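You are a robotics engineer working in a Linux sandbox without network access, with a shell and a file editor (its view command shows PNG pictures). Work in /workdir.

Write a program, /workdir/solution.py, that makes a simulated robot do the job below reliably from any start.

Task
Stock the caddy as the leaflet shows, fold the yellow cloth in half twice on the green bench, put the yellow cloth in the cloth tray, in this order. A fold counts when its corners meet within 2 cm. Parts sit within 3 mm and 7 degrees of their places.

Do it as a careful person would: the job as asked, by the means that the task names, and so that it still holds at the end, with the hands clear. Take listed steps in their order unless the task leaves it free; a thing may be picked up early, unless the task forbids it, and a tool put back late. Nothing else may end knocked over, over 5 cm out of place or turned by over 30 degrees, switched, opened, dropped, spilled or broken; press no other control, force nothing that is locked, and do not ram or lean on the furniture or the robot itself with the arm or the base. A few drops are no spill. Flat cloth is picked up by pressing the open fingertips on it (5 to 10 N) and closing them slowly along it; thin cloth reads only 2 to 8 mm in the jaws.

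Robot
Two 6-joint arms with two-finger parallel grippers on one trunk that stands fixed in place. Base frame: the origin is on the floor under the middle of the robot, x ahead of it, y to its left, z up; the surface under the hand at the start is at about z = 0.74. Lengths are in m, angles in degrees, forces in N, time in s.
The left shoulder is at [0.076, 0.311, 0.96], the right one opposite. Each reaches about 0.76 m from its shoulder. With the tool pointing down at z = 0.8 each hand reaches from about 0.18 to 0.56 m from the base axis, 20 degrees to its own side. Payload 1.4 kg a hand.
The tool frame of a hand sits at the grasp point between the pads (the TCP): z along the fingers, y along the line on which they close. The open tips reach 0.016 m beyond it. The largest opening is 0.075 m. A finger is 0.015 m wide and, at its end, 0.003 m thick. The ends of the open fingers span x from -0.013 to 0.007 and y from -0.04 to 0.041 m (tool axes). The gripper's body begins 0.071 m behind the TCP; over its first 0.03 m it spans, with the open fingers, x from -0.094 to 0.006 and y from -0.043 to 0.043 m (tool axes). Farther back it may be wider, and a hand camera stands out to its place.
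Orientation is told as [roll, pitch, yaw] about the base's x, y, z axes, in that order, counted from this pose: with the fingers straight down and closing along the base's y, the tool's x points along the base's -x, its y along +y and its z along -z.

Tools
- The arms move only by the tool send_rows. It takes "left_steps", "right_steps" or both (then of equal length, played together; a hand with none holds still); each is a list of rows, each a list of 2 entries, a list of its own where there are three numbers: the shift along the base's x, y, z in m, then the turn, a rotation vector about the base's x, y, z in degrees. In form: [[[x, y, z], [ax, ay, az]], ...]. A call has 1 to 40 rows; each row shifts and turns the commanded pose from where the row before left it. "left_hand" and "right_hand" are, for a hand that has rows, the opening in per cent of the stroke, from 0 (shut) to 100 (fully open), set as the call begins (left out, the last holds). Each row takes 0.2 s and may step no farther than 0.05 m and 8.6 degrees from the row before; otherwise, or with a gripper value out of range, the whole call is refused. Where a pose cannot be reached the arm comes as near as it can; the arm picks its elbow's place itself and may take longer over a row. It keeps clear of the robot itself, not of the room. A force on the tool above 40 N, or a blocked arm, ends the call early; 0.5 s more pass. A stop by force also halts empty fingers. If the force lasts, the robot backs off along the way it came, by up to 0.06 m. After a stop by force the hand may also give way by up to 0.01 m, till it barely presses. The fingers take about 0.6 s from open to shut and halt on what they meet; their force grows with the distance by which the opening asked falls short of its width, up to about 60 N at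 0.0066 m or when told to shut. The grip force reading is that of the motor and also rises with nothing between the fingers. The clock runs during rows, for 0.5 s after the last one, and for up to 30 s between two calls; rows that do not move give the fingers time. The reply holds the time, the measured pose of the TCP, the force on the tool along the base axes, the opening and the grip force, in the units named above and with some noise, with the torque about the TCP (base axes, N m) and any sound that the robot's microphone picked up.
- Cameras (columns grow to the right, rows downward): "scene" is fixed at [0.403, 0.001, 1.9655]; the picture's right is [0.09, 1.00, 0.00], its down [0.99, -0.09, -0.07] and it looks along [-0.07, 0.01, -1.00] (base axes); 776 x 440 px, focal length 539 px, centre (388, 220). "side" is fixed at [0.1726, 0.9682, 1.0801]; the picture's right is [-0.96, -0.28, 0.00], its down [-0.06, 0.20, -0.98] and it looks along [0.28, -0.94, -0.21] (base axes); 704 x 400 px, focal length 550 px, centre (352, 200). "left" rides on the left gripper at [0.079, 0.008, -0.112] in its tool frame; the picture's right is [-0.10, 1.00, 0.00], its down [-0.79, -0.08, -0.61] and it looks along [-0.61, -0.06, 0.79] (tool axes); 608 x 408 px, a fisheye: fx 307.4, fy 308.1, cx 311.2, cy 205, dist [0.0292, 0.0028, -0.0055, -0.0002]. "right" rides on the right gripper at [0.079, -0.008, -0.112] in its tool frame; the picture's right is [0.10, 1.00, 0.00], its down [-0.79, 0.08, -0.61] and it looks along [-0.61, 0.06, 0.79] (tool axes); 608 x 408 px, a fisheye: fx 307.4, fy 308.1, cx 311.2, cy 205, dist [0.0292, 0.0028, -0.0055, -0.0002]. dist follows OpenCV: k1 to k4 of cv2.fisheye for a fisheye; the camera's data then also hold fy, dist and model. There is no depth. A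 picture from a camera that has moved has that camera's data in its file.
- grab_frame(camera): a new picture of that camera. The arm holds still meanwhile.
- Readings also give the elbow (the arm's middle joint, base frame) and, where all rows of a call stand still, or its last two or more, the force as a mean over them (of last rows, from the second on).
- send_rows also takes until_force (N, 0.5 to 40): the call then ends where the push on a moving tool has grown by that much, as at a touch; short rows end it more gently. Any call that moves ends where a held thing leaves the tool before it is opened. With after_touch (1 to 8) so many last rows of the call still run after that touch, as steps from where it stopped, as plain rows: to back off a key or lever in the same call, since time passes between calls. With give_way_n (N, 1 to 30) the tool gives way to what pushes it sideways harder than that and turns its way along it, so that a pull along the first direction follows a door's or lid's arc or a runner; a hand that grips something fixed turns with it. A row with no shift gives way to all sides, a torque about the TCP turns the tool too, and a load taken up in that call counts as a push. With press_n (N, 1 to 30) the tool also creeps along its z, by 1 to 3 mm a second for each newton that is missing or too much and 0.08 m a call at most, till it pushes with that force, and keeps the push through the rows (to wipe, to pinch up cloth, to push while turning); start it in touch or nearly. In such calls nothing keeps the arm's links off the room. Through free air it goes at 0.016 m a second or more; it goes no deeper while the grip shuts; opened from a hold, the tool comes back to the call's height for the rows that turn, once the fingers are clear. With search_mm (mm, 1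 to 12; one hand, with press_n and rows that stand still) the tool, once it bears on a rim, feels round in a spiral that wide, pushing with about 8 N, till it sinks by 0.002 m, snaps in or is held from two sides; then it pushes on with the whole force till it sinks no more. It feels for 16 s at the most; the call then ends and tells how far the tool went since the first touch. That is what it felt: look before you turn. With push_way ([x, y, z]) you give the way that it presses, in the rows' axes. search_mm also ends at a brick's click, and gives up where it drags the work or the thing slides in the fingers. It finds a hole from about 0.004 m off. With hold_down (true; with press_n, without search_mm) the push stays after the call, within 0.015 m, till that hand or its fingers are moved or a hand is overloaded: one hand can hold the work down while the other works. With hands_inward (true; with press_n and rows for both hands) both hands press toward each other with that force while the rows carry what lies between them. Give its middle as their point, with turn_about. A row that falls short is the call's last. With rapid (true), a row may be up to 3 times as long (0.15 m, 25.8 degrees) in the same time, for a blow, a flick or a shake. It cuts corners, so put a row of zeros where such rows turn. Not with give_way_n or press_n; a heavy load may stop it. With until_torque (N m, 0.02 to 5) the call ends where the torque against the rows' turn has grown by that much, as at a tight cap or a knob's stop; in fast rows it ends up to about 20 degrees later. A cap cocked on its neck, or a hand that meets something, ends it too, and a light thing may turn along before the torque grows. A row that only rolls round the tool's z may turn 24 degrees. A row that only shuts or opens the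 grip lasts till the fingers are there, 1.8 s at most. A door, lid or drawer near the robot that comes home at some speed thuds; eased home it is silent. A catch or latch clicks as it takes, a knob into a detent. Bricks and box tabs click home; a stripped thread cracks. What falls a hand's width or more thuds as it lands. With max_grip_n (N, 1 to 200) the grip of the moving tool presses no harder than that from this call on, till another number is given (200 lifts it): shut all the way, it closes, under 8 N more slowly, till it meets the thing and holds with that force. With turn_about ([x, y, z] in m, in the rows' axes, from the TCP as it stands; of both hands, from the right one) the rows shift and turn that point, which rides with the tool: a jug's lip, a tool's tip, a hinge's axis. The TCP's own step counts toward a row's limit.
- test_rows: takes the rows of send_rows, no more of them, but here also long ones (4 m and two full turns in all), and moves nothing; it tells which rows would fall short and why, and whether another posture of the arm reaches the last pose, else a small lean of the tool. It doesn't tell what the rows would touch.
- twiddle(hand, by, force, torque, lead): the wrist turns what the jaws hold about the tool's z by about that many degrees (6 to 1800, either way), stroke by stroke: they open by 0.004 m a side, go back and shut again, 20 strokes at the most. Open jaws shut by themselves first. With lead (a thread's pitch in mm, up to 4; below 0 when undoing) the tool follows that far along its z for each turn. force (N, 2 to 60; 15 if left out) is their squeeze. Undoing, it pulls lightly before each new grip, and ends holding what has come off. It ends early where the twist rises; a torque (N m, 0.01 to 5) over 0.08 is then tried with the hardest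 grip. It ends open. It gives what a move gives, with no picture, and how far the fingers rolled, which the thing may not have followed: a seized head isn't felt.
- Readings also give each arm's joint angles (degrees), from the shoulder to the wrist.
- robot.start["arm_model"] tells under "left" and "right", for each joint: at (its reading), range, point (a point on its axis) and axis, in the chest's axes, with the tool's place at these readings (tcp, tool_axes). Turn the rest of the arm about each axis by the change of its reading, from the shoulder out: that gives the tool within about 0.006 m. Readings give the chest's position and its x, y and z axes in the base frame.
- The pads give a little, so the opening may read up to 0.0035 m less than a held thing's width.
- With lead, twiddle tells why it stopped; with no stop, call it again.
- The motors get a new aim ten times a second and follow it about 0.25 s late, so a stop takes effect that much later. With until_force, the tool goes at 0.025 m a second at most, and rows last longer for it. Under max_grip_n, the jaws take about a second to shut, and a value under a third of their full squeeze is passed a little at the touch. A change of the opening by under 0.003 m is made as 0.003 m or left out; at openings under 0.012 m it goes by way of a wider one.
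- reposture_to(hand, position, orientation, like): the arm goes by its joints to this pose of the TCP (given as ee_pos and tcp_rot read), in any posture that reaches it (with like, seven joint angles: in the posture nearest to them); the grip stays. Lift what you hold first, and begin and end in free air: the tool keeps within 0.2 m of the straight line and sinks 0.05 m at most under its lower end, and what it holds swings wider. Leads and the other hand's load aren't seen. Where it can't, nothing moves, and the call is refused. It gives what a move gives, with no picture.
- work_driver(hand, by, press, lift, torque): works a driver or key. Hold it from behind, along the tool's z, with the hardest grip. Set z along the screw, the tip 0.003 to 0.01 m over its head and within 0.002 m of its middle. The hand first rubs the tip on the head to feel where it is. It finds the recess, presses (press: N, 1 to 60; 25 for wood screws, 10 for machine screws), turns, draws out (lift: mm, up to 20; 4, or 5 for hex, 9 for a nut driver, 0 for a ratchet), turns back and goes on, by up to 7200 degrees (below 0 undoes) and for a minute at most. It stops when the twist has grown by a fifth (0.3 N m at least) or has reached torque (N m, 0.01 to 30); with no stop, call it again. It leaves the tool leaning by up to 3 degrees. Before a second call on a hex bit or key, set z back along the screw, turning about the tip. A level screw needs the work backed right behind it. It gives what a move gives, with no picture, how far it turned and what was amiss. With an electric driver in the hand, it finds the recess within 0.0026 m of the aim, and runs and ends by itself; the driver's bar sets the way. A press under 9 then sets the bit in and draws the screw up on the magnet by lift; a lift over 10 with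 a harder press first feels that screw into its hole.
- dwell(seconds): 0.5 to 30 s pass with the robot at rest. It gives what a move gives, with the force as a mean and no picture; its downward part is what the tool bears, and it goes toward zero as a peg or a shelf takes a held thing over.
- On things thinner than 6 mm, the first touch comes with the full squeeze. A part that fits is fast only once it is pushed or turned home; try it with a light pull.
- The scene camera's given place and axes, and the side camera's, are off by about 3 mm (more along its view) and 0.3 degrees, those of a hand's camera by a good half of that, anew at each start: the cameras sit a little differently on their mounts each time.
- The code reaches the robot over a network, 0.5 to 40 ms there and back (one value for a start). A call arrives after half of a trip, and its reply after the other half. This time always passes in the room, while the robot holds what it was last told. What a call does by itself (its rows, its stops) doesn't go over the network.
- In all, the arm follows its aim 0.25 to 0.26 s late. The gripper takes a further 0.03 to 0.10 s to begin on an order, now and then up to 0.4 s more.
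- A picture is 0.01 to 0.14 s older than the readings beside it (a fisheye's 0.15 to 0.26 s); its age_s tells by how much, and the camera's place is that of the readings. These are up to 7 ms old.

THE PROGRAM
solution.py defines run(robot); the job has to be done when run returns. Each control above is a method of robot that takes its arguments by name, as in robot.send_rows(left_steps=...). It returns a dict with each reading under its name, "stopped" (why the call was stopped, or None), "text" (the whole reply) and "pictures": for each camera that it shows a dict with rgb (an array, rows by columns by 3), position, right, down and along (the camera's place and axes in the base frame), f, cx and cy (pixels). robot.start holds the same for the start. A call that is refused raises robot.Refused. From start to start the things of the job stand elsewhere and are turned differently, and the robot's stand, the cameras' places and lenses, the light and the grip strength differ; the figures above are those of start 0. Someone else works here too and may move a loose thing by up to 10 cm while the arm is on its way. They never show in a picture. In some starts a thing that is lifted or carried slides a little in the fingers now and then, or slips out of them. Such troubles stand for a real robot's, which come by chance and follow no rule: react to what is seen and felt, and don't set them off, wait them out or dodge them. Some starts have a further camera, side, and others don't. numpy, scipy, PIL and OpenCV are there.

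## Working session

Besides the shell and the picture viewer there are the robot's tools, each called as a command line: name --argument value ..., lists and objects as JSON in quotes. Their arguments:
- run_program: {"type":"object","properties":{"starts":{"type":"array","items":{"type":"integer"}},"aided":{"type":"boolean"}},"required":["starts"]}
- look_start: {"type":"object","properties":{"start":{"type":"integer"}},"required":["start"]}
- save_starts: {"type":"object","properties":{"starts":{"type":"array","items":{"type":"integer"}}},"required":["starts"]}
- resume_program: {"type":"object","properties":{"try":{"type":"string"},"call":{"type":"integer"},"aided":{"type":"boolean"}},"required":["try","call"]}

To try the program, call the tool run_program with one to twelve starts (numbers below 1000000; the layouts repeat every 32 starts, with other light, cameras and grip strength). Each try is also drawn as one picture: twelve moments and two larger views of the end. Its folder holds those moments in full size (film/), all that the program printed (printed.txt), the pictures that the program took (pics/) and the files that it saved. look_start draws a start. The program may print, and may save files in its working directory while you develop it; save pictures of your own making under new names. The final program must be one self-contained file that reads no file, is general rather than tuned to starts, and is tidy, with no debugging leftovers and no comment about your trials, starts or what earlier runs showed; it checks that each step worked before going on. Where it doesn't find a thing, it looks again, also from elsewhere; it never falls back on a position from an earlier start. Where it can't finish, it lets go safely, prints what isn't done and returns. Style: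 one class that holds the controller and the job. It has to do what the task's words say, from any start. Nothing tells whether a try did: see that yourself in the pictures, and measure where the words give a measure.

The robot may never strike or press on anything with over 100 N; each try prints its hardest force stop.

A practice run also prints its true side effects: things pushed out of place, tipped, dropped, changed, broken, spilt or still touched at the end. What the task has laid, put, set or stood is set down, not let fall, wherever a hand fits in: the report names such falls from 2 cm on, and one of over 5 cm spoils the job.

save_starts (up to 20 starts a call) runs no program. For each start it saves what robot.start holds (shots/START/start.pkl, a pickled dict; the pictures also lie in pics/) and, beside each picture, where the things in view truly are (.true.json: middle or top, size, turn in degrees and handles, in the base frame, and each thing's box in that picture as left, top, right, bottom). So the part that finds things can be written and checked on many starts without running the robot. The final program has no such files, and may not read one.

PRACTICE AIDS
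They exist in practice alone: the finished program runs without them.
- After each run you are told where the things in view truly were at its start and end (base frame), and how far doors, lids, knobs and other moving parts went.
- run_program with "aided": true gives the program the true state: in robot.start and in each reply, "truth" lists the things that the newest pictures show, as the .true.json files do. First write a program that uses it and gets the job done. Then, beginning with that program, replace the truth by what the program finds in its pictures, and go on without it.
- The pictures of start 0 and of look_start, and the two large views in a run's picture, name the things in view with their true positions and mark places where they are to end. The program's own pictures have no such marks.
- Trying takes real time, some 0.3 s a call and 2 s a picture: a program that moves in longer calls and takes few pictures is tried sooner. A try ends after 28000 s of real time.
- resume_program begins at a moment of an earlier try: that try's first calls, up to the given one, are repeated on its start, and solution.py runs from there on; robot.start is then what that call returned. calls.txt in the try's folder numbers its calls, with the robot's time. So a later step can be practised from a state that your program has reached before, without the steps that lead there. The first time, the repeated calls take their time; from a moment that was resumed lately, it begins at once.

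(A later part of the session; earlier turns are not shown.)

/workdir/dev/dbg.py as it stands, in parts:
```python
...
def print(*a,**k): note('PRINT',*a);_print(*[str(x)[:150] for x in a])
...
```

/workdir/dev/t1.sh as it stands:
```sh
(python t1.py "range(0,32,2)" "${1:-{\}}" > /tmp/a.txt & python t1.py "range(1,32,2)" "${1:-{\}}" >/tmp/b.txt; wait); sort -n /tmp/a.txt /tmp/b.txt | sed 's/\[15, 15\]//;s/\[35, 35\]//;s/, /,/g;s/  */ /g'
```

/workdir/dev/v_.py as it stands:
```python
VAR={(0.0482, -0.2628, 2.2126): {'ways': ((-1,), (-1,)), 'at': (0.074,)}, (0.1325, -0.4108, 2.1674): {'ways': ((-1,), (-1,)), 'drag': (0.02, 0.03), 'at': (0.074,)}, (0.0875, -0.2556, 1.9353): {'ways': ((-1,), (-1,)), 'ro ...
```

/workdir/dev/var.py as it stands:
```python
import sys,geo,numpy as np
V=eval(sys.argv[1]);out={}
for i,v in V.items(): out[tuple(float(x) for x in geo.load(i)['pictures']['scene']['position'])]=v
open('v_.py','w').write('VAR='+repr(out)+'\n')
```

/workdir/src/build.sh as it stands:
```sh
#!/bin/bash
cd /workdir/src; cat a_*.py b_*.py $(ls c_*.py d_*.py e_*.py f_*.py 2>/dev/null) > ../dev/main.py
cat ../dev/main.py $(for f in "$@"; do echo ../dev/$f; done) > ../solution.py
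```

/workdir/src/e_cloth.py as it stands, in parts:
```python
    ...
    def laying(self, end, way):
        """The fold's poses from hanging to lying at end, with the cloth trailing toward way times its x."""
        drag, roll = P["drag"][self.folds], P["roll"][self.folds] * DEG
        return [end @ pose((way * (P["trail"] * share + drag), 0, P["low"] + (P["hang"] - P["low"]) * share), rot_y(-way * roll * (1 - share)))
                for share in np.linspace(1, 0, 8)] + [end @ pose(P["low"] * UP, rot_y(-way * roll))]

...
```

```bash
cd /workdir/src; sed -i 's/rot_y(-way \* roll \* (1 - share)))/rot_y(-way * roll * (1 - 0.3 * share)))/' e_cloth.py; ./build.sh; cd ../dev; ./t1.sh | cut -c1-170 | sed 's/gap \[[^]]*\]//g'
```

```text
0 e185 S 3.7 [400 -80] 0  P 3.4 1 [370 -40] S 4.8 [400 -60] -10  P 3.4 1 [348 -10] P3 6.3 (45,3,0,0.3,63,0,0) 5s
1 e235 P 4.0 1 [361 16] S 4.7 [420 0] -10  P 3.4 1 [357 -9] P3 9.8 (45,3,-12,0.3,94,0,20) 2s
2 e235 S 6.2 [420 60] -10  P 5.6 1 [390 65] S 5.6 [420 40] 0  P 3.7 1 [360 0] P3 6.1 (45,2,0,0.1,69,0,0) 4s
3 e285 S 4.1 [460 40] 10  P 3.9 1 [345 -1] S 5.4 [460 20] 0  P 3.7 1 [370 -20] P3 8.5 (45,3,-12,0.2,90,0,20) 3s
4 e185 P 3.6 1 [371 -45] S 4.4 [420 -20] -10  P 3.4 1 [357 -29] P3 10.3 (45,3,-12,0.2,105,0,20) 2s
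5 e285 S 4.4 [ 460 -100] 0  P 3.9 1 [370 -60] S 5.2 [ 460 -100] -10  P 3.9 1 [349 -40] P3 12.9 (45,2,0,0.1,124,0,30) 4s
6 e235 S 4.0 [420 -80] 0  P 3.4 1 [360 -40] S 4.8 [400 -60] -10  P 3.4 1 [348 -10] P3 7.2 (45,3,0,0.3,74,0,0) 5s
7 e235 P 3.7 1 [372 -24] S 4.6 [420 0] -10  P 3.5 1 [357 -9] P3 8.5 (45,2,0,0.1,102,0,0) 2s
8 e185 P 4.4 1 [395 -92] S 4.7 [440 -60] -10  P 3.5 1 [355 -25] P3 8.3 (45,2,0,0.1,87,0,0) 2s
9 e235 P 3.8 1 [370 1] S 4.8 [400 -20] -10  P 3.4 1 [341 -10] P3 7.6 (45,3,0,0.1,92,0,0) 2s
10 e335 S 5.1 [480 -60] 0  P 4.5 1 [360 -20] S 11.7 [480 0] 0  P 4.6 1 [360 -20] P3 13.3 (45,2,0,0.1,139,0,30) 4s
11 e185 S 4.9 [400 -40] -10  P 3.5 1 [344 -10] S 5.1 [420 -60] -10  P 3.5 1 [364 -30] P3 8.4 (45,3,0,0.2,107,0,0) 5s
12 e235 P 5.7 1 [379 -28] [22,15] S 5.0 [420 -60] -10  P 3.5 1 [364 -30] P3 7.4 (45,3,0,0.2,94,0,0) 2s
13 e185 P 5.0 1 [ 381 -102] S 4.8 [420 -80] -10  P 3.5 1 [368 -30] P3 7.7 (45,3,0,0.3,84,0,0) 2s
14 e235 P 3.5 1 [374 -53] S 4.8 [400 -60] -10  P 3.4 1 [348 -10] P3 11.2 (45,3,-12,0.3,95,0,30) 2s
15 e235 S 3.8 [420 -60] -10  P 3.3 1 [364 -30] S 5.0 [420 -40] -10  P 3.4 1 [361 -30] P3 10.4 (45,2,0,0.1,107,0,20) 5s
16 e235 P 6.2 1 [ 403 -130] S 5.2 [420 -80] 0  P 3.7 1 [360 -40] P3 9.8 (45,3,0,0.2,74,0,40) 4s
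17 e235 S 4.9 [460 -80] -10  P 4.2 1 [371 -64] S 5.5 [400 -40] 0  P 3.5 1 [370 -20] P3 7.8 (45,3,0,0.2,95,0,10) 4s
18 e235 P 3.8 1 [363 -17] S 4.6 [420 0] -10  P 3.5 1 [357 -9] P3 9.2 (45,2,0,0.1,109,0,0) 2s
19 e335 S 5.0 [480 20] 0  P 4.5 1 [360 -20] S 11.7 [480 -20] 0  P 4.7 1 [360 -20] P3 6.6 (45,3,0,0.2,75,0,20) 3s
20 e285 P 3.6 1 [353 -21] S 4.8 [460 0] -10  P 3.6 1 [364 -24] P3 9.1 (45,2,0,0.1,102,0,10) 2s
21 e335 P 3.9 1 [367 -15] S 11.0 [480 0] 0  P 4.7 1 [360 -20] P3 6.4 (45,3,0,0.3,68,0,20) 1s
22 e235 S 3.8 [420 -60] -10  P 3.5 1 [364 -30] S 5.1 [400 -40] -10  P 3.4 1 [344 -10] P3 7.4 (45,3,0,0.3,80,0,0) 6s
23 e285 P 4.1 1 [382 -74] S 4.6 [460 -60] -10  P 3.6 1 [345 -19] P3 8.3 (45,3,0,0.3,87,0,10) 2s
24 e285 S 4.1 [440 0] 0  P 3.5 1 [350 0] S 5.5 [460 0] 0  P 3.8 1 [340 -20] P3 7.9 (45,3,0,0.2,104,0,0) 4s
25 e185 P 4.5 1 [365 43] S 5.1 [420 0] -10  P 3.5 1 [354 -29] P3 6.4 (45,2,0,0.1,73,0,0) 2s
26 e235 P 4.5 1 [367 -73] S 5.1 [420 -80] 0  P 3.7 1 [360 -40] P3 7.5 (45,3,0,0.2,93,0,0) 1s
27 e185 P 10.4 1 [ 410 -169] [22,15] S 7.3 [ 400 -120] 0  P 5.0 1 [ 400 -100] P3 5.1 (45,2,0,0.3,47,0,10) 3s
28 e235 S 5.1 [ 400 -120] 0  P 4.8 1 [ 400 -100] S 5.8 [400 -80] 0  P 3.7 1 [370 -40] P3 5.7 (45,3,0,0.3,54,0,10) 4s
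29 e235 P 3.5 1 [360 -32] S 4.5 [420 -20] -10  P 3.4 1 [357 -29] P3 11.7 (45,2,0,0.1,130,0,20) 2s
30 e235 P 3.6 1 [364 -47] S 4.5 [440 -40] -10  P 3.5 1 [351 -24] P3 8.9 (45,3,0,0.3,89,0,30) 2s
31 e185 P 5.1 1 [358 53] S 4.7 [420 20] -10  P 3.6 1 [354 -9] P3 4.8 (45,2,0,0.2,38,0,0) 1s
```

```bash
cd /workdir/dev; cat > mk.py <<'E'
A={};B=dict(relief=(None,(.033,.25),None));C=dict(firm=(200,15,200),g=(25,15,25));D=dict(relief=((.033,.25),(.033,.25),None),firm=(200,25,200))
c=dict(holds=((90,.012,.025),));m=dict(holds=((90,.012,.05),))
V={7:A,39:{**B,**c},29:{**C,**c},61:D,3:{**A,**c},35:{**B,**m},26:C,58:{**D,**m},10:{**B},42:{**C,**m},19:{**A,**m},51:{**D,**c}}
print(V)
E
python var.py "$(python mk.py)"; cat > t3.sh <<'E'
python - <<'F' > /tmp/cmds
V=eval(__import__('subprocess').check_output(['python','mk.py']))
for k,v in V.items(): print('python t1.py "[%d]" "%s"'%(k%32,v))
F
tr '\n' '\0' < /tmp/cmds | xargs -0 -P2 -n1 bash -c | sed 's/\[15, 15\]//;s/\[35, 35\]//;s/, /,/g;s/gap \[[^]]*\]//g;s/  */ /g'
E
bash t3.sh; cd ../src; ./build.sh dbg.py x4.py v_.py
```

```text
7 e235 P 3.7 1 [372 -24] S 4.6 [420 0] -10 P 3.5 1 [357 -9] P3 6.5 (90,2,0,0.1,84,0,0) 2s
7 e235 P 3.7 1 [372 -24] S 4.6 [420 0] -10 P 3.5 1 [357 -9] P3 8.5 (45,2,0,0.1,102,0,0) 2s
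29 e235 P 3.5 1 [360 -32] S 4.5 [420 -20] -10 P 3.4 1 [357 -29] P3 9.5 (90,2,0,0.1,113,0,20) 2s
29 e235 P 3.5 1 [360 -32] S 4.5 [420 -20] -10 P 3.4 1 [357 -29] P3 11.7 (45,2,0,0.1,130,0,20) 2s
3 e285 S 4.1 [460 40] 10 P 3.9 1 [345 -1] S 5.4 [460 20] 0 P 3.7 1 [370 -20] P3 10.9 (90,2,12,0.1,121,0,20) 4s
3 e285 S 4.1 [460 40] 10 P 3.9 1 [345 -1] S 5.4 [460 20] 0 P 3.7 1 [370 -20] P3 6.9 (90,2,0,0.1,95,0,20) 4s
26 e235 P 4.5 1 [367 -73] S 5.1 [420 -80] 0 P 3.7 1 [360 -40] P3 7.5 (45,3,0,0.2,93,0,0) 2s
26 e235 P 4.5 1 [367 -73] S 5.1 [420 -80] 0 P 3.7 1 [360 -40] P3 4.8 (90,2,0,0.1,42,0,10) 1s
10 e335 S 5.1 [480 -60] 0 P 4.5 1 [360 -20] S 11.7 [480 0] 0 P 4.6 1 [360 -20] P3 13.3 (45,2,0,0.1,139,0,30) 5s
10 e335 S 5.1 [480 -60] 0 P 4.5 1 [360 -20] S 11.7 [480 0] 0 P 4.6 1 [360 -20] P3 7.9 (90,2,0,0.1,84,0,30) 5s
19 e335 S 5.0 [480 20] 0 P 4.5 1 [360 -20] S 11.7 [480 -20] 0 P 4.7 1 [360 -20] P3 6.6 (90,3,-12,0.2,63,0,20) 3s
19 e335 S 5.0 [480 20] 0 P 4.5 1 [360 -20] S 11.7 [480 -20] 0 P 4.7 1 [360 -20] P3 6.8 (90,3,-12,0.2,63,0,10) 3s
```

run_program --starts '[7,39,29,61,3,35,26,58,10,42,19,51]' --aided true

```text
start 7: the program ran to its end; ended at 202 s after 107 calls; force stops 0; side effects: none; picture: runs/030_start7/film.png
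truly, at the start (base frame, m): caddy middle [0.574, 0.314, 0.757], turned 98.0 degrees; blue tissue pack middle [0.458, 0.481, 0.775], turned 38.0 degrees; red air blower middle [0.371, 0.548, 0.797], turned 51.0 degrees; dropper bottle middle [0.38, 0.383, 0.787], turned 57.0 degrees; purple inspection torch middle [0.302, 0.396, 0.775], turned -173.0 degrees; swab tube middle [0.286, 0.45, 0.779], turned 27.0 degrees; finger cot jar middle [0.385, 0.454, 0.77], turned -137.0 degrees; yellow cloth middle [0.488, 0.025, 0.742], its own corners [[0.329, 0.161, 0.741], [0.353, -0.134, 0.741], [0.646, -0.095, 0.741], [0.625, 0.171, 0.741]], 95% lying open; green bench top [0.63, 0.05, 0.74], turned 90.0 degrees; cloth tray top [0.421, -0.315, 0.744], turned 101.0 degrees; cloth tray middle [0.421, -0.315, 0.751], turned -79.0 degrees
truly, at the end (base frame, m): caddy middle [0.574, 0.314, 0.757], turned 98.0 degrees; blue tissue pack middle [0.458, 0.481, 0.775], turned 38.0 degrees; red air blower middle [0.371, 0.548, 0.797], turned 51.0 degrees; dropper bottle middle [0.38, 0.383, 0.787], turned 57.0 degrees; purple inspection torch middle [0.302, 0.396, 0.775], turned -173.0 degrees; swab tube middle [0.286, 0.45, 0.779], turned 27.0 degrees; finger cot jar middle [0.385, 0.454, 0.77], turned -137.0 degrees; yellow cloth middle [0.444, -0.326, 0.748], its own corners [[0.365, -0.264, 0.745], [0.364, -0.264, 0.747], [0.366, -0.268, 0.751], [0.353, -0.281, 0.746]], 27% lying open; green bench top [0.63, 0.05, 0.74], turned 90.0 degrees; cloth tray top [0.421, -0.315, 0.744], turned 101.0 degrees; cloth tray middle [0.421, -0.315, 0.751], turned -79.0 degrees
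F1 [6, -3, -1] [-2, -2, -2]
F1 [6, -3, -1] [-3, -1, -1]
  S FOLD2 [[5, 4, -2], [-3, 4, 0], [-5, 0, 3], [3, -8, -2]] 13 top 0.76
  S TRAY [[4, 5, -2], [3, 5, 0], [4, 1, 4], [-11, -10, -1]] 21 top 0.769

start 39: the program ran to its end; ended at 142 s after 70 calls; force stops 0; side effects: ck cloth is still touched; picture: runs/030_start39/film.png
truly, at the start (base frame, m): caddy middle [0.574, 0.314, 0.757], turned 98.0 degrees; blue tissue pack middle [0.458, 0.481, 0.775], turned 38.0 degrees; red air blower middle [0.371, 0.548, 0.797], turned 51.0 degrees; dropper bottle middle [0.38, 0.383, 0.787], turned 57.0 degrees; purple inspection torch middle [0.302, 0.396, 0.775], turned -173.0 degrees; swab tube middle [0.286, 0.45, 0.779], turned 27.0 degrees; finger cot jar middle [0.385, 0.454, 0.77], turned -137.0 degrees; yellow cloth middle [0.488, 0.025, 0.742], its own corners [[0.329, 0.161, 0.741], [0.353, -0.134, 0.741], [0.646, -0.095, 0.741], [0.625, 0.171, 0.741]], 95% lying open; green bench top [0.63, 0.05, 0.74], turned 90.0 degrees; cloth tray top [0.421, -0.315, 0.744], turned 101.0 degrees; cloth tray middle [0.421, -0.315, 0.751], turned -79.0 degrees
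truly, at the end (base frame, m): caddy middle [0.574, 0.314, 0.757], turned 98.0 degrees; blue tissue pack middle [0.458, 0.481, 0.775], turned 38.0 degrees; red air blower middle [0.371, 0.548, 0.797], turned 51.0 degrees; dropper bottle middle [0.38, 0.383, 0.787], turned 57.0 degrees; purple inspection torch middle [0.302, 0.396, 0.775], turned -173.0 degrees; swab tube middle [0.286, 0.45, 0.779], turned 27.0 degrees; finger cot jar middle [0.385, 0.454, 0.77], turned -137.0 degrees; yellow cloth middle [0.422, 0.007, 0.742], its own corners [[0.304, 0.102, 0.741], [0.566, 0.05, 0.741], [0.566, 0.051, 0.743], [0.304, 0.102, 0.743]], 46% lying open; green bench top [0.63, 0.05, 0.74], turned 90.0 degrees; cloth tray top [0.421, -0.315, 0.744], turned 101.0 degrees; cloth tray middle [0.421, -0.315, 0.751], turned -79.0 degrees; caddy leaflet middle [0.797, 0.17, 0.873], turned -82.0 degrees
F1 [0, 0, -2] [1, 1, -2]
F1 [-1, 0, -2] [1, 0, -2]
EXC RuntimeError('stopped in row 7 (right hand): the held thing left the tool; the commanded pose is now the measured one')

start 29: the program ran to its end; ended at 203 s after 107 calls; force stops 0; side effects: none; picture: runs/030_start29/film.png
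truly, at the start (base frame, m): caddy middle [0.534, 0.373, 0.757], turned -53.0 degrees; blue tissue pack middle [0.345, 0.459, 0.775], turned 62.0 degrees; red air blower middle [0.509, 0.14, 0.797], turned 52.0 degrees; dropper bottle middle [0.343, 0.284, 0.787], turned 119.0 degrees; purple inspection torch middle [0.33, 0.197, 0.775], turned -144.0 degrees; swab tube middle [0.423, 0.214, 0.779], turned 150.0 degrees; finger cot jar middle [0.249, 0.204, 0.77], turned 116.0 degrees; yellow cloth middle [0.425, -0.063, 0.742], its own corners [[0.256, 0.06, 0.741], [0.303, -0.232, 0.741], [0.592, -0.171, 0.741], [0.551, 0.093, 0.741]], 95% lying open; green bench top [0.63, -0.05, 0.74], turned 90.0 degrees; cloth tray top [0.536, -0.376, 0.744], turned 111.0 degrees; red grating case middle [0.4, 0.91, 0.749], turned -98.0 degrees
truly, at the end (base frame, m): caddy middle [0.534, 0.373, 0.757], turned -53.0 degrees; blue tissue pack middle [0.345, 0.459, 0.775], turned 62.0 degrees; red air blower middle [0.509, 0.14, 0.797], turned 52.0 degrees; dropper bottle middle [0.343, 0.284, 0.787], turned 119.0 degrees; purple inspection torch middle [0.33, 0.197, 0.775], turned -144.0 degrees; swab tube middle [0.423, 0.214, 0.779], turned 150.0 degrees; finger cot jar middle [0.249, 0.204, 0.77], turned 116.0 degrees; yellow cloth middle [0.537, -0.403, 0.748], its own corners [[0.586, -0.307, 0.746], [0.59, -0.323, 0.75], [0.577, -0.321, 0.751], [0.57, -0.307, 0.745]], 28% lying open; green bench top [0.63, -0.05, 0.74], turned 90.0 degrees; cloth tray top [0.536, -0.376, 0.744], turned 111.0 degrees; cloth tray middle [0.536, -0.376, 0.751], turned -69.0 degrees
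F1 [0, 0, -2] [-3, -1, -2]
F1 [-1, 0, -2] [-2, 0, -2]
  S FOLD2 [[3, 8, -2], [0, 5, 1], [-5, -5, 3], [2, -8, -2]] 16 top 0.761
  S TRAY [[-5, 7, -2], [11, 6, 2], [5, -6, 3], [-11, -8, -3]] 26 top 0.772

start 61: the program ran to its end; ended at 59 s after 34 calls; force stops 0; side effects: ck cloth is still touched; picture: runs/030_start61/film.png
truly, at the start (base frame, m): caddy middle [0.534, 0.373, 0.757], turned -53.0 degrees; blue tissue pack middle [0.345, 0.459, 0.775], turned 62.0 degrees; red air blower middle [0.509, 0.14, 0.797], turned 52.0 degrees; dropper bottle middle [0.343, 0.284, 0.787], turned 119.0 degrees; purple inspection torch middle [0.33, 0.197, 0.775], turned -144.0 degrees; swab tube middle [0.423, 0.214, 0.779], turned 150.0 degrees; finger cot jar middle [0.249, 0.204, 0.77], turned 116.0 degrees; yellow cloth middle [0.425, -0.063, 0.742], its own corners [[0.256, 0.06, 0.741], [0.303, -0.232, 0.741], [0.592, -0.171, 0.741], [0.551, 0.093, 0.741]], 95% lying open; green bench top [0.63, -0.05, 0.74], turned 90.0 degrees; cloth tray top [0.536, -0.376, 0.744], turned 111.0 degrees; cloth tray middle [0.536, -0.376, 0.751], turned -69.0 degrees
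truly, at the end (base frame, m): caddy middle [0.534, 0.373, 0.757], turned -53.0 degrees; blue tissue pack middle [0.345, 0.459, 0.775], turned 62.0 degrees; red air blower middle [0.509, 0.14, 0.797], turned 52.0 degrees; dropper bottle middle [0.343, 0.284, 0.787], turned 119.0 degrees; purple inspection torch middle [0.33, 0.197, 0.775], turned -144.0 degrees; swab tube middle [0.423, 0.214, 0.779], turned 150.0 degrees; finger cot jar middle [0.249, 0.204, 0.77], turned 116.0 degrees; yellow cloth middle [0.426, -0.064, 0.742], its own corners [[0.274, 0.065, 0.741], [0.315, -0.231, 0.741], [0.573, -0.193, 0.741], [0.534, 0.104, 0.741]], 90% lying open; green bench top [0.63, -0.05, 0.74], turned 90.0 degrees; cloth tray top [0.536, -0.376, 0.744], turned 111.0 degrees; cloth tray middle [0.536, -0.376, 0.751], turned -69.0 degrees; caddy leaflet middle [0.772, 0.23, 0.873], turned -93.0 degrees
EXC RuntimeError('stopped in row 5 (right hand): the held thing left the tool; the commanded pose is now the measured one')

start 3: the program ran to its end; ended at 179 s after 88 calls; force stops 0; side effects: ck cloth is still touched; picture: runs/030_start3/film.png
truly, at the start (base frame, m): caddy middle [0.551, 0.327, 0.757], turned 92.0 degrees; blue tissue pack middle [0.369, 0.578, 0.775], turned -3.0 degrees; red air blower middle [0.496, 0.544, 0.797], turned -48.0 degrees; dropper bottle middle [0.377, 0.332, 0.787], turned 12.0 degrees; purple inspection torch middle [0.445, 0.308, 0.775], turned 104.0 degrees; swab tube middle [0.417, 0.39, 0.779], turned 87.0 degrees; finger cot jar middle [0.325, 0.434, 0.77], turned 38.0 degrees; yellow cloth middle [0.471, 0.031, 0.742], its own corners [[0.326, 0.181, 0.741], [0.321, -0.115, 0.741],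 [0.617, -0.104, 0.741], [0.622, 0.163, 0.741]], 95% lying open; green bench top [0.68, 0.05, 0.74], turned 90.0 degrees; cloth tray top [0.537, -0.242, 0.744], turned 102.0 degrees; cloth tray middle [0.537, -0.242, 0.751], turned -78.0 degrees
truly, at the end (base frame, m): caddy middle [0.551, 0.327, 0.757], turned 92.0 degrees; blue tissue pack middle [0.369, 0.578, 0.775], turned -3.0 degrees; red air blower middle [0.496, 0.544, 0.797], turned -48.0 degrees; dropper bottle middle [0.377, 0.332, 0.787], turned 12.0 degrees; purple inspection torch middle [0.445, 0.308, 0.775], turned 104.0 degrees; swab tube middle [0.417, 0.39, 0.779], turned 87.0 degrees; finger cot jar middle [0.325, 0.434, 0.77], turned 38.0 degrees; yellow cloth middle [0.441, -0.014, 0.748], its own corners [[0.478, 0.02, 0.741], [0.541, 0.007, 0.741], [0.506, 0.063, 0.744], [0.482, 0.082, 0.741]], 29% lying open; green bench top [0.68, 0.05, 0.74], turned 90.0 degrees; cloth tray top [0.537, -0.242, 0.744], turned 102.0 degrees; cloth tray middle [0.537, -0.242, 0.751], turned -78.0 degrees
F1 [13, -16, 0] [-20, -14, -1]
F1 [15, -15, 0] [-20, -14, -1]
EXC RuntimeError("right hand out of reach, approached as far as the arm can: row 1 (row 1: the arm can't take that pose from this posture; short by 0.0 m and 3.0 degrees)")

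start 35: the program ran to its end; ended at 160 s after 76 calls; force stops 0; side effects: ck cloth is still touched; picture: runs/030_start35/film.png
truly, at the start (base frame, m): caddy middle [0.551, 0.327, 0.757], turned 92.0 degrees; blue tissue pack middle [0.369, 0.579, 0.775], turned -3.0 degrees; red air blower middle [0.496, 0.544, 0.797], turned -48.0 degrees; dropper bottle middle [0.377, 0.333, 0.787], turned 12.0 degrees; purple inspection torch middle [0.444, 0.308, 0.775], turned 104.0 degrees; swab tube middle [0.417, 0.39, 0.779], turned 87.0 degrees; finger cot jar middle [0.325, 0.434, 0.77], turned 38.0 degrees; yellow cloth middle [0.471, 0.031, 0.742], its own corners [[0.326, 0.182, 0.741], [0.321, -0.114, 0.741], [0.617, -0.104, 0.741], [0.622, 0.163, 0.741]], 95% lying open; green bench top [0.68, 0.05, 0.74], turned 90.0 degrees; cloth tray top [0.537, -0.241, 0.744], turned 102.0 degrees; cloth tray middle [0.537, -0.241, 0.751], turned -78.0 degrees
truly, at the end (base frame, m): caddy middle [0.551, 0.327, 0.757], turned 92.0 degrees; blue tissue pack middle [0.369, 0.579, 0.775], turned -3.0 degrees; red air blower middle [0.496, 0.544, 0.797], turned -48.0 degrees; dropper bottle middle [0.377, 0.333, 0.787], turned 12.0 degrees; purple inspection torch middle [0.444, 0.308, 0.775], turned 104.0 degrees; swab tube middle [0.417, 0.39, 0.779], turned 87.0 degrees; finger cot jar middle [0.325, 0.434, 0.77], turned 38.0 degrees; yellow cloth middle [0.476, 0.046, 0.743], its own corners [[0.336, 0.116, 0.741], [0.598, 0.127, 0.742], [0.611, 0.11, 0.743], [0.349, 0.12, 0.742]], 47% lying open; green bench top [0.68, 0.05, 0.74], turned 90.0 degrees; cloth tray top [0.537, -0.241, 0.744], turned 102.0 degrees; cloth tray middle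 [0.537, -0.241, 0.751], turned -78.0 degrees; caddy leaflet middle [0.883, 0.289, 0.873], turned -85.0 degrees
F1 [5, -12, -1] [-20, -11, -1]
F1 [3, -12, -1] [-19, -12, -1]
EXC RuntimeError('stopped in row 2 (right hand): the held thing left the tool; the commanded pose is now the measured one')

start 26: the program ran to its end; ended at 231 s after 115 calls; force stops 0; side effects: none; picture: runs/030_start26/film.png
truly, at the start (base frame, m): caddy middle [0.504, 0.213, 0.757], turned -114.0 degrees; blue tissue pack middle [0.373, 0.302, 0.775], turned 168.0 degrees; red air blower middle [0.433, 0.499, 0.797], turned -83.0 degrees; dropper bottle middle [0.304, 0.25, 0.787], turned 143.0 degrees; purple inspection torch middle [0.32, 0.43, 0.775], turned -65.0 degrees; swab tube middle [0.527, 0.37, 0.779], turned -106.0 degrees; finger cot jar middle [0.291, 0.146, 0.77], turned -176.0 degrees; yellow cloth middle [0.488, -0.074, 0.742], its own corners [[0.318, 0.048, 0.741], [0.367, -0.244, 0.741], [0.655, -0.181, 0.741], [0.613, 0.083, 0.741]], 95% lying open; green bench top [0.63, -0.05, 0.74], turned 90.0 degrees; cloth tray top [0.424, -0.403, 0.744], turned 93.0 degrees; caddy leaflet middle [0.73, 0.203, 0.873], turned -88.0 degrees
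truly, at the end (base frame, m): caddy middle [0.504, 0.213, 0.757], turned -114.0 degrees; blue tissue pack middle [0.373, 0.302, 0.775], turned 168.0 degrees; red air blower middle [0.433, 0.499, 0.797], turned -83.0 degrees; dropper bottle middle [0.304, 0.25, 0.787], turned 143.0 degrees; purple inspection torch middle [0.32, 0.43, 0.775], turned -65.0 degrees; swab tube middle [0.527, 0.37, 0.779], turned -106.0 degrees; finger cot jar middle [0.291, 0.146, 0.77], turned -176.0 degrees; yellow cloth middle [0.421, -0.418, 0.748], its own corners [[0.345, -0.35, 0.747], [0.346, -0.349, 0.749], [0.346, -0.354, 0.751], [0.343, -0.36, 0.745]], 26% lying open; green bench top [0.63, -0.05, 0.74], turned 90.0 degrees; cloth tray top [0.424, -0.403, 0.744], turned 93.0 degrees; cloth tray middle [0.424, -0.403, 0.751], turned -87.0 degrees
F1 [5, -2, -1] [-2, 0, -2]
F1 [3, -1, -1] [-2, 0, -2]
  S FOLD2 [[0, 3, -1], [-2, 4, 1], [-3, -1, 2], [5, -6, -3]] 13 top 0.759
  S TRAY [[0, 3, -1], [1, 4, 1], [1, -1, 3], [-3, -7, -3]] 12 top 0.768

start 58: the program ran to its end; ended at 165 s after 78 calls; force stops 0; side effects: ck cloth is still touched; picture: runs/030_start58/film.png
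truly, at the start (base frame, m): caddy middle [0.504, 0.213, 0.757], turned -114.0 degrees; blue tissue pack middle [0.373, 0.302, 0.775], turned 168.0 degrees; red air blower middle [0.433, 0.5, 0.797], turned -83.0 degrees; dropper bottle middle [0.304, 0.25, 0.787], turned 143.0 degrees; purple inspection torch middle [0.319, 0.43, 0.775], turned -65.0 degrees; swab tube middle [0.527, 0.371, 0.779], turned -106.0 degrees; finger cot jar middle [0.291, 0.146, 0.77], turned -176.0 degrees; yellow cloth middle [0.488, -0.074, 0.742], its own corners [[0.318, 0.048, 0.741], [0.367, -0.244, 0.741], [0.655, -0.18, 0.741], [0.612, 0.083, 0.741]], 95% lying open; green bench top [0.63, -0.05, 0.74], turned 90.0 degrees; cloth tray top [0.424, -0.403, 0.744], turned 93.0 degrees; caddy leaflet middle [0.73, 0.203, 0.873], turned -88.0 degrees
truly, at the end (base frame, m): caddy middle [0.504, 0.213, 0.757], turned -114.0 degrees; blue tissue pack middle [0.373, 0.302, 0.775], turned 168.0 degrees; red air blower middle [0.433, 0.5, 0.797], turned -83.0 degrees; dropper bottle middle [0.304, 0.25, 0.787], turned 143.0 degrees; purple inspection torch middle [0.319, 0.43, 0.775], turned -65.0 degrees; swab tube middle [0.527, 0.371, 0.779], turned -106.0 degrees; finger cot jar middle [0.291, 0.146, 0.77], turned -176.0 degrees; yellow cloth middle [0.445, -0.05, 0.742], its own corners [[0.334, 0.058, 0.741], [0.598, -0.02, 0.741], [0.596, -0.022, 0.743], [0.333, 0.057, 0.743]], 48% lying open; green bench top [0.63, -0.05, 0.74], turned 90.0 degrees; cloth tray top [0.424, -0.403, 0.744], turned 93.0 degrees; cloth tray middle [0.424, -0.403, 0.751], turned -87.0 degrees; caddy leaflet middle [0.73, 0.203, 0.873], turned -88.0 degrees
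F1 [0, 1, -2] [-3, 1, -2]
F1 [0, 1, -2] [-2, 0, -2]
EXC RuntimeError('stopped in row 1 (left hand): the held thing left the tool; the commanded pose is now the measured one')

start 10: the program ran to its end; ended at 174 s after 76 calls; force stops 0; side effects: ck cloth is still touched; picture: runs/030_start10/film.png
truly, at the start (base frame, m): caddy middle [0.67, 0.238, 0.757], turned 75.0 degrees; blue tissue pack middle [0.498, 0.405, 0.775], turned -140.0 degrees; red air blower middle [0.507, 0.227, 0.797], turned 137.0 degrees; dropper bottle middle [0.409, 0.38, 0.787], turned 135.0 degrees; purple inspection torch middle [0.526, 0.155, 0.775], turned -29.0 degrees; swab tube middle [0.462, 0.164, 0.779], turned -123.0 degrees; finger cot jar middle [0.405, 0.234, 0.77], turned 8.0 degrees; yellow cloth middle [0.601, -0.083, 0.742], its own corners [[0.459, 0.07, 0.741], [0.449, -0.226, 0.741], [0.744, -0.221, 0.741], [0.754, 0.046, 0.741]], 94% lying open; green bench top [0.73, -0.05, 0.74], turned 90.0 degrees; cloth tray top [0.573, -0.418, 0.744], turned 97.0 degrees
truly, at the end (base frame, m): caddy middle [0.67, 0.238, 0.757], turned 75.0 degrees; blue tissue pack middle [0.498, 0.405, 0.775], turned -140.0 degrees; red air blower middle [0.507, 0.227, 0.797], turned 137.0 degrees; dropper bottle middle [0.409, 0.38, 0.787], turned 135.0 degrees; purple inspection torch middle [0.526, 0.155, 0.775], turned -29.0 degrees; swab tube middle [0.462, 0.164, 0.779], turned -123.0 degrees; finger cot jar middle [0.405, 0.234, 0.77], turned 8.0 degrees; yellow cloth middle [0.47, -0.096, 0.743], its own corners [[0.336, -0.041, 0.741], [0.602, -0.031, 0.741], [0.617, -0.052, 0.744], [0.352, -0.01, 0.741]], 45% lying open; green bench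 top [0.73, -0.05, 0.74], turned 90.0 degrees; cloth tray top [0.573, -0.418, 0.744], turned 97.0 degrees; cloth tray middle [0.573, -0.418, 0.751], turned -83.0 degrees
F1 [32, -13, 0] [-21, -15, -1]
F1 [31, -11, 0] [-21, -18, -5]
EXC RuntimeError('stopped in row 2 (left hand): the held thing left the tool; the commanded pose is now the measured one')

start 42: the program ran to its end; ended at 237 s after 113 calls; force stops 0; side effects: none; picture: runs/030_start42/film.png
truly, at the start (base frame, m): caddy middle [0.67, 0.238, 0.757], turned 75.0 degrees; blue tissue pack middle [0.497, 0.405, 0.775], turned -139.0 degrees; red air blower middle [0.507, 0.227, 0.797], turned 137.0 degrees; dropper bottle middle [0.408, 0.38, 0.787], turned 135.0 degrees; purple inspection torch middle [0.526, 0.155, 0.775], turned -29.0 degrees; swab tube middle [0.462, 0.164, 0.779], turned -123.0 degrees; finger cot jar middle [0.405, 0.234, 0.77], turned 8.0 degrees; yellow cloth middle [0.601, -0.083, 0.742], its own corners [[0.459, 0.07, 0.741], [0.449, -0.225, 0.741], [0.744, -0.22, 0.741], [0.754, 0.046, 0.741]], 94% lying open; green bench top [0.73, -0.05, 0.74], turned 90.0 degrees; cloth tray top [0.573, -0.418, 0.744], turned 97.0 degrees
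truly, at the end (base frame, m): caddy middle [0.67, 0.238, 0.757], turned 75.0 degrees; blue tissue pack middle [0.497, 0.405, 0.775], turned -139.0 degrees; red air blower middle [0.507, 0.227, 0.797], turned 137.0 degrees; dropper bottle middle [0.408, 0.38, 0.787], turned 135.0 degrees; purple inspection torch middle [0.526, 0.155, 0.775], turned -29.0 degrees; swab tube middle [0.462, 0.164, 0.779], turned -123.0 degrees; finger cot jar middle [0.405, 0.234, 0.77], turned 8.0 degrees; yellow cloth middle [0.574, -0.435, 0.75], its own corners [[0.636, -0.353, 0.747], [0.64, -0.365, 0.749], [0.638, -0.36, 0.75], [0.624, -0.35, 0.745]], 25% lying open; green bench top [0.73, -0.05, 0.74], turned 90.0 degrees; cloth tray top [0.573, -0.418, 0.744], turned 97.0 degrees; cloth tray middle [0.573, -0.418, 0.751], turned -83.0 degrees
F1 [6, -3, -1] [-2, 0, -2]
F1 [4, -2, -1] [-2, -1, -2]
  S FOLD2 [[-1, 4, -2], [4, 4, 2], [-1, 2, 2], [-2, -10, -2]] 16 top 0.761
  S TRAY [[-4, 2, -1], [9, 4, 1], [3, 3, 2], [-8, -10, -3]] 22 top 0.772

start 19: the program ran to its end; ended at 241 s after 114 calls; force stops 0; side effects: none; picture: runs/030_start19/film.png
truly, at the start (base frame, m): caddy middle [0.698, 0.357, 0.757], turned -88.0 degrees; blue tissue pack middle [0.523, 0.41, 0.775], turned -113.0 degrees; red air blower middle [0.421, 0.367, 0.797], turned 42.0 degrees; dropper bottle middle [0.451, 0.275, 0.787], turned -1.0 degrees; purple inspection torch middle [0.411, 0.49, 0.775], turned 164.0 degrees; swab tube middle [0.499, 0.317, 0.779], turned 59.0 degrees; finger cot jar middle [0.585, 0.281, 0.77], turned 53.0 degrees; yellow cloth middle [0.593, 0.027, 0.742], its own corners [[0.424, 0.15, 0.741], [0.471, -0.142, 0.741], [0.76,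 -0.081, 0.741], [0.718, 0.183, 0.741]], 95% lying open; green bench top [0.73, 0.05, 0.74], turned 90.0 degrees; cloth tray top [0.532, -0.316, 0.744], turned 75.0 degrees
truly, at the end (base frame, m): caddy middle [0.698, 0.357, 0.757], turned -88.0 degrees; blue tissue pack middle [0.523, 0.41, 0.775], turned -113.0 degrees; red air blower middle [0.421, 0.367, 0.797], turned 42.0 degrees; dropper bottle middle [0.451, 0.275, 0.787], turned -1.0 degrees; purple inspection torch middle [0.411, 0.49, 0.775], turned 164.0 degrees; swab tube middle [0.499, 0.317, 0.779], turned 59.0 degrees; finger cot jar middle [0.585, 0.281, 0.77], turned 53.0 degrees; yellow cloth middle [0.543, -0.334, 0.749], its own corners [[0.497, -0.234, 0.746], [0.526, -0.242, 0.75], [0.518, -0.248, 0.751], [0.49, -0.244, 0.745]], 29% lying open; green bench top [0.73, 0.05, 0.74], turned 90.0 degrees; cloth tray top [0.532, -0.316, 0.744], turned 75.0 degrees; cloth tray middle [0.532, -0.316, 0.751], turned -105.0 degrees
F1 [4, -2, -1] [-4, -1, -1]
F1 [4, -1, -1] [-4, -1, -2]
  S FOLD2 [[-13, 5, -2], [15, 7, 2], [6, -4, 2], [-8, -7, -3]] 29 top 0.766
  S TRAY [[-13, 3, -2], [17, 7, 2], [12, -1, 3], [-15, -9, -3]] 36 top 0.769

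start 51: the program ran to its end; ended at 174 s after 78 calls; force stops 0; side effects: ck cloth is still touched; picture: runs/030_start51/film.png
truly, at the start (base frame, m): caddy middle [0.698, 0.357, 0.757], turned -88.0 degrees; blue tissue pack middle [0.523, 0.41, 0.775], turned -113.0 degrees; red air blower middle [0.421, 0.367, 0.797], turned 42.0 degrees; dropper bottle middle [0.451, 0.275, 0.787], turned -1.0 degrees; purple inspection torch middle [0.411, 0.49, 0.775], turned 164.0 degrees; swab tube middle [0.499, 0.317, 0.779], turned 59.0 degrees; finger cot jar middle [0.585, 0.281, 0.77], turned 53.0 degrees; yellow cloth middle [0.593, 0.027, 0.742], its own corners [[0.424, 0.15, 0.741], [0.471, -0.142, 0.741], [0.76, -0.081, 0.741], [0.718, 0.183, 0.741]], 95% lying open; green bench top [0.73, 0.05, 0.74], turned 90.0 degrees; cloth tray top [0.532, -0.316, 0.744], turned 75.0 degrees; cloth tray middle [0.532, -0.316, 0.751], turned -105.0 degrees
truly, at the end (base frame, m): caddy middle [0.698, 0.357, 0.757], turned -88.0 degrees; blue tissue pack middle [0.523, 0.41, 0.775], turned -113.0 degrees; red air blower middle [0.421, 0.367, 0.797], turned 42.0 degrees; dropper bottle middle [0.451, 0.275, 0.787], turned -1.0 degrees; purple inspection torch middle [0.411, 0.49, 0.775], turned 164.0 degrees; swab tube middle [0.499, 0.317, 0.779], turned 59.0 degrees; finger cot jar middle [0.585, 0.281, 0.77], turned 53.0 degrees; yellow cloth middle [0.499, 0.001, 0.742], its own corners [[0.387, 0.105, 0.741], [0.653, 0.03, 0.741], [0.65, 0.03, 0.743], [0.384, 0.105, 0.742]], 48% lying open; green bench top [0.73, 0.05, 0.74], turned 90.0 degrees; cloth tray top [0.532, -0.316, 0.744], turned 75.0 degrees; cloth tray middle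 [0.532, -0.316, 0.751], turned -105.0 degrees
F1 [0, 2, -1] [0, 4, -2]
F1 [-1, 3, -1] [-1, 3, -2]
EXC RuntimeError('stopped in row 1 (left hand): the held thing left the tool; the commanded pose is now the measured one')
```

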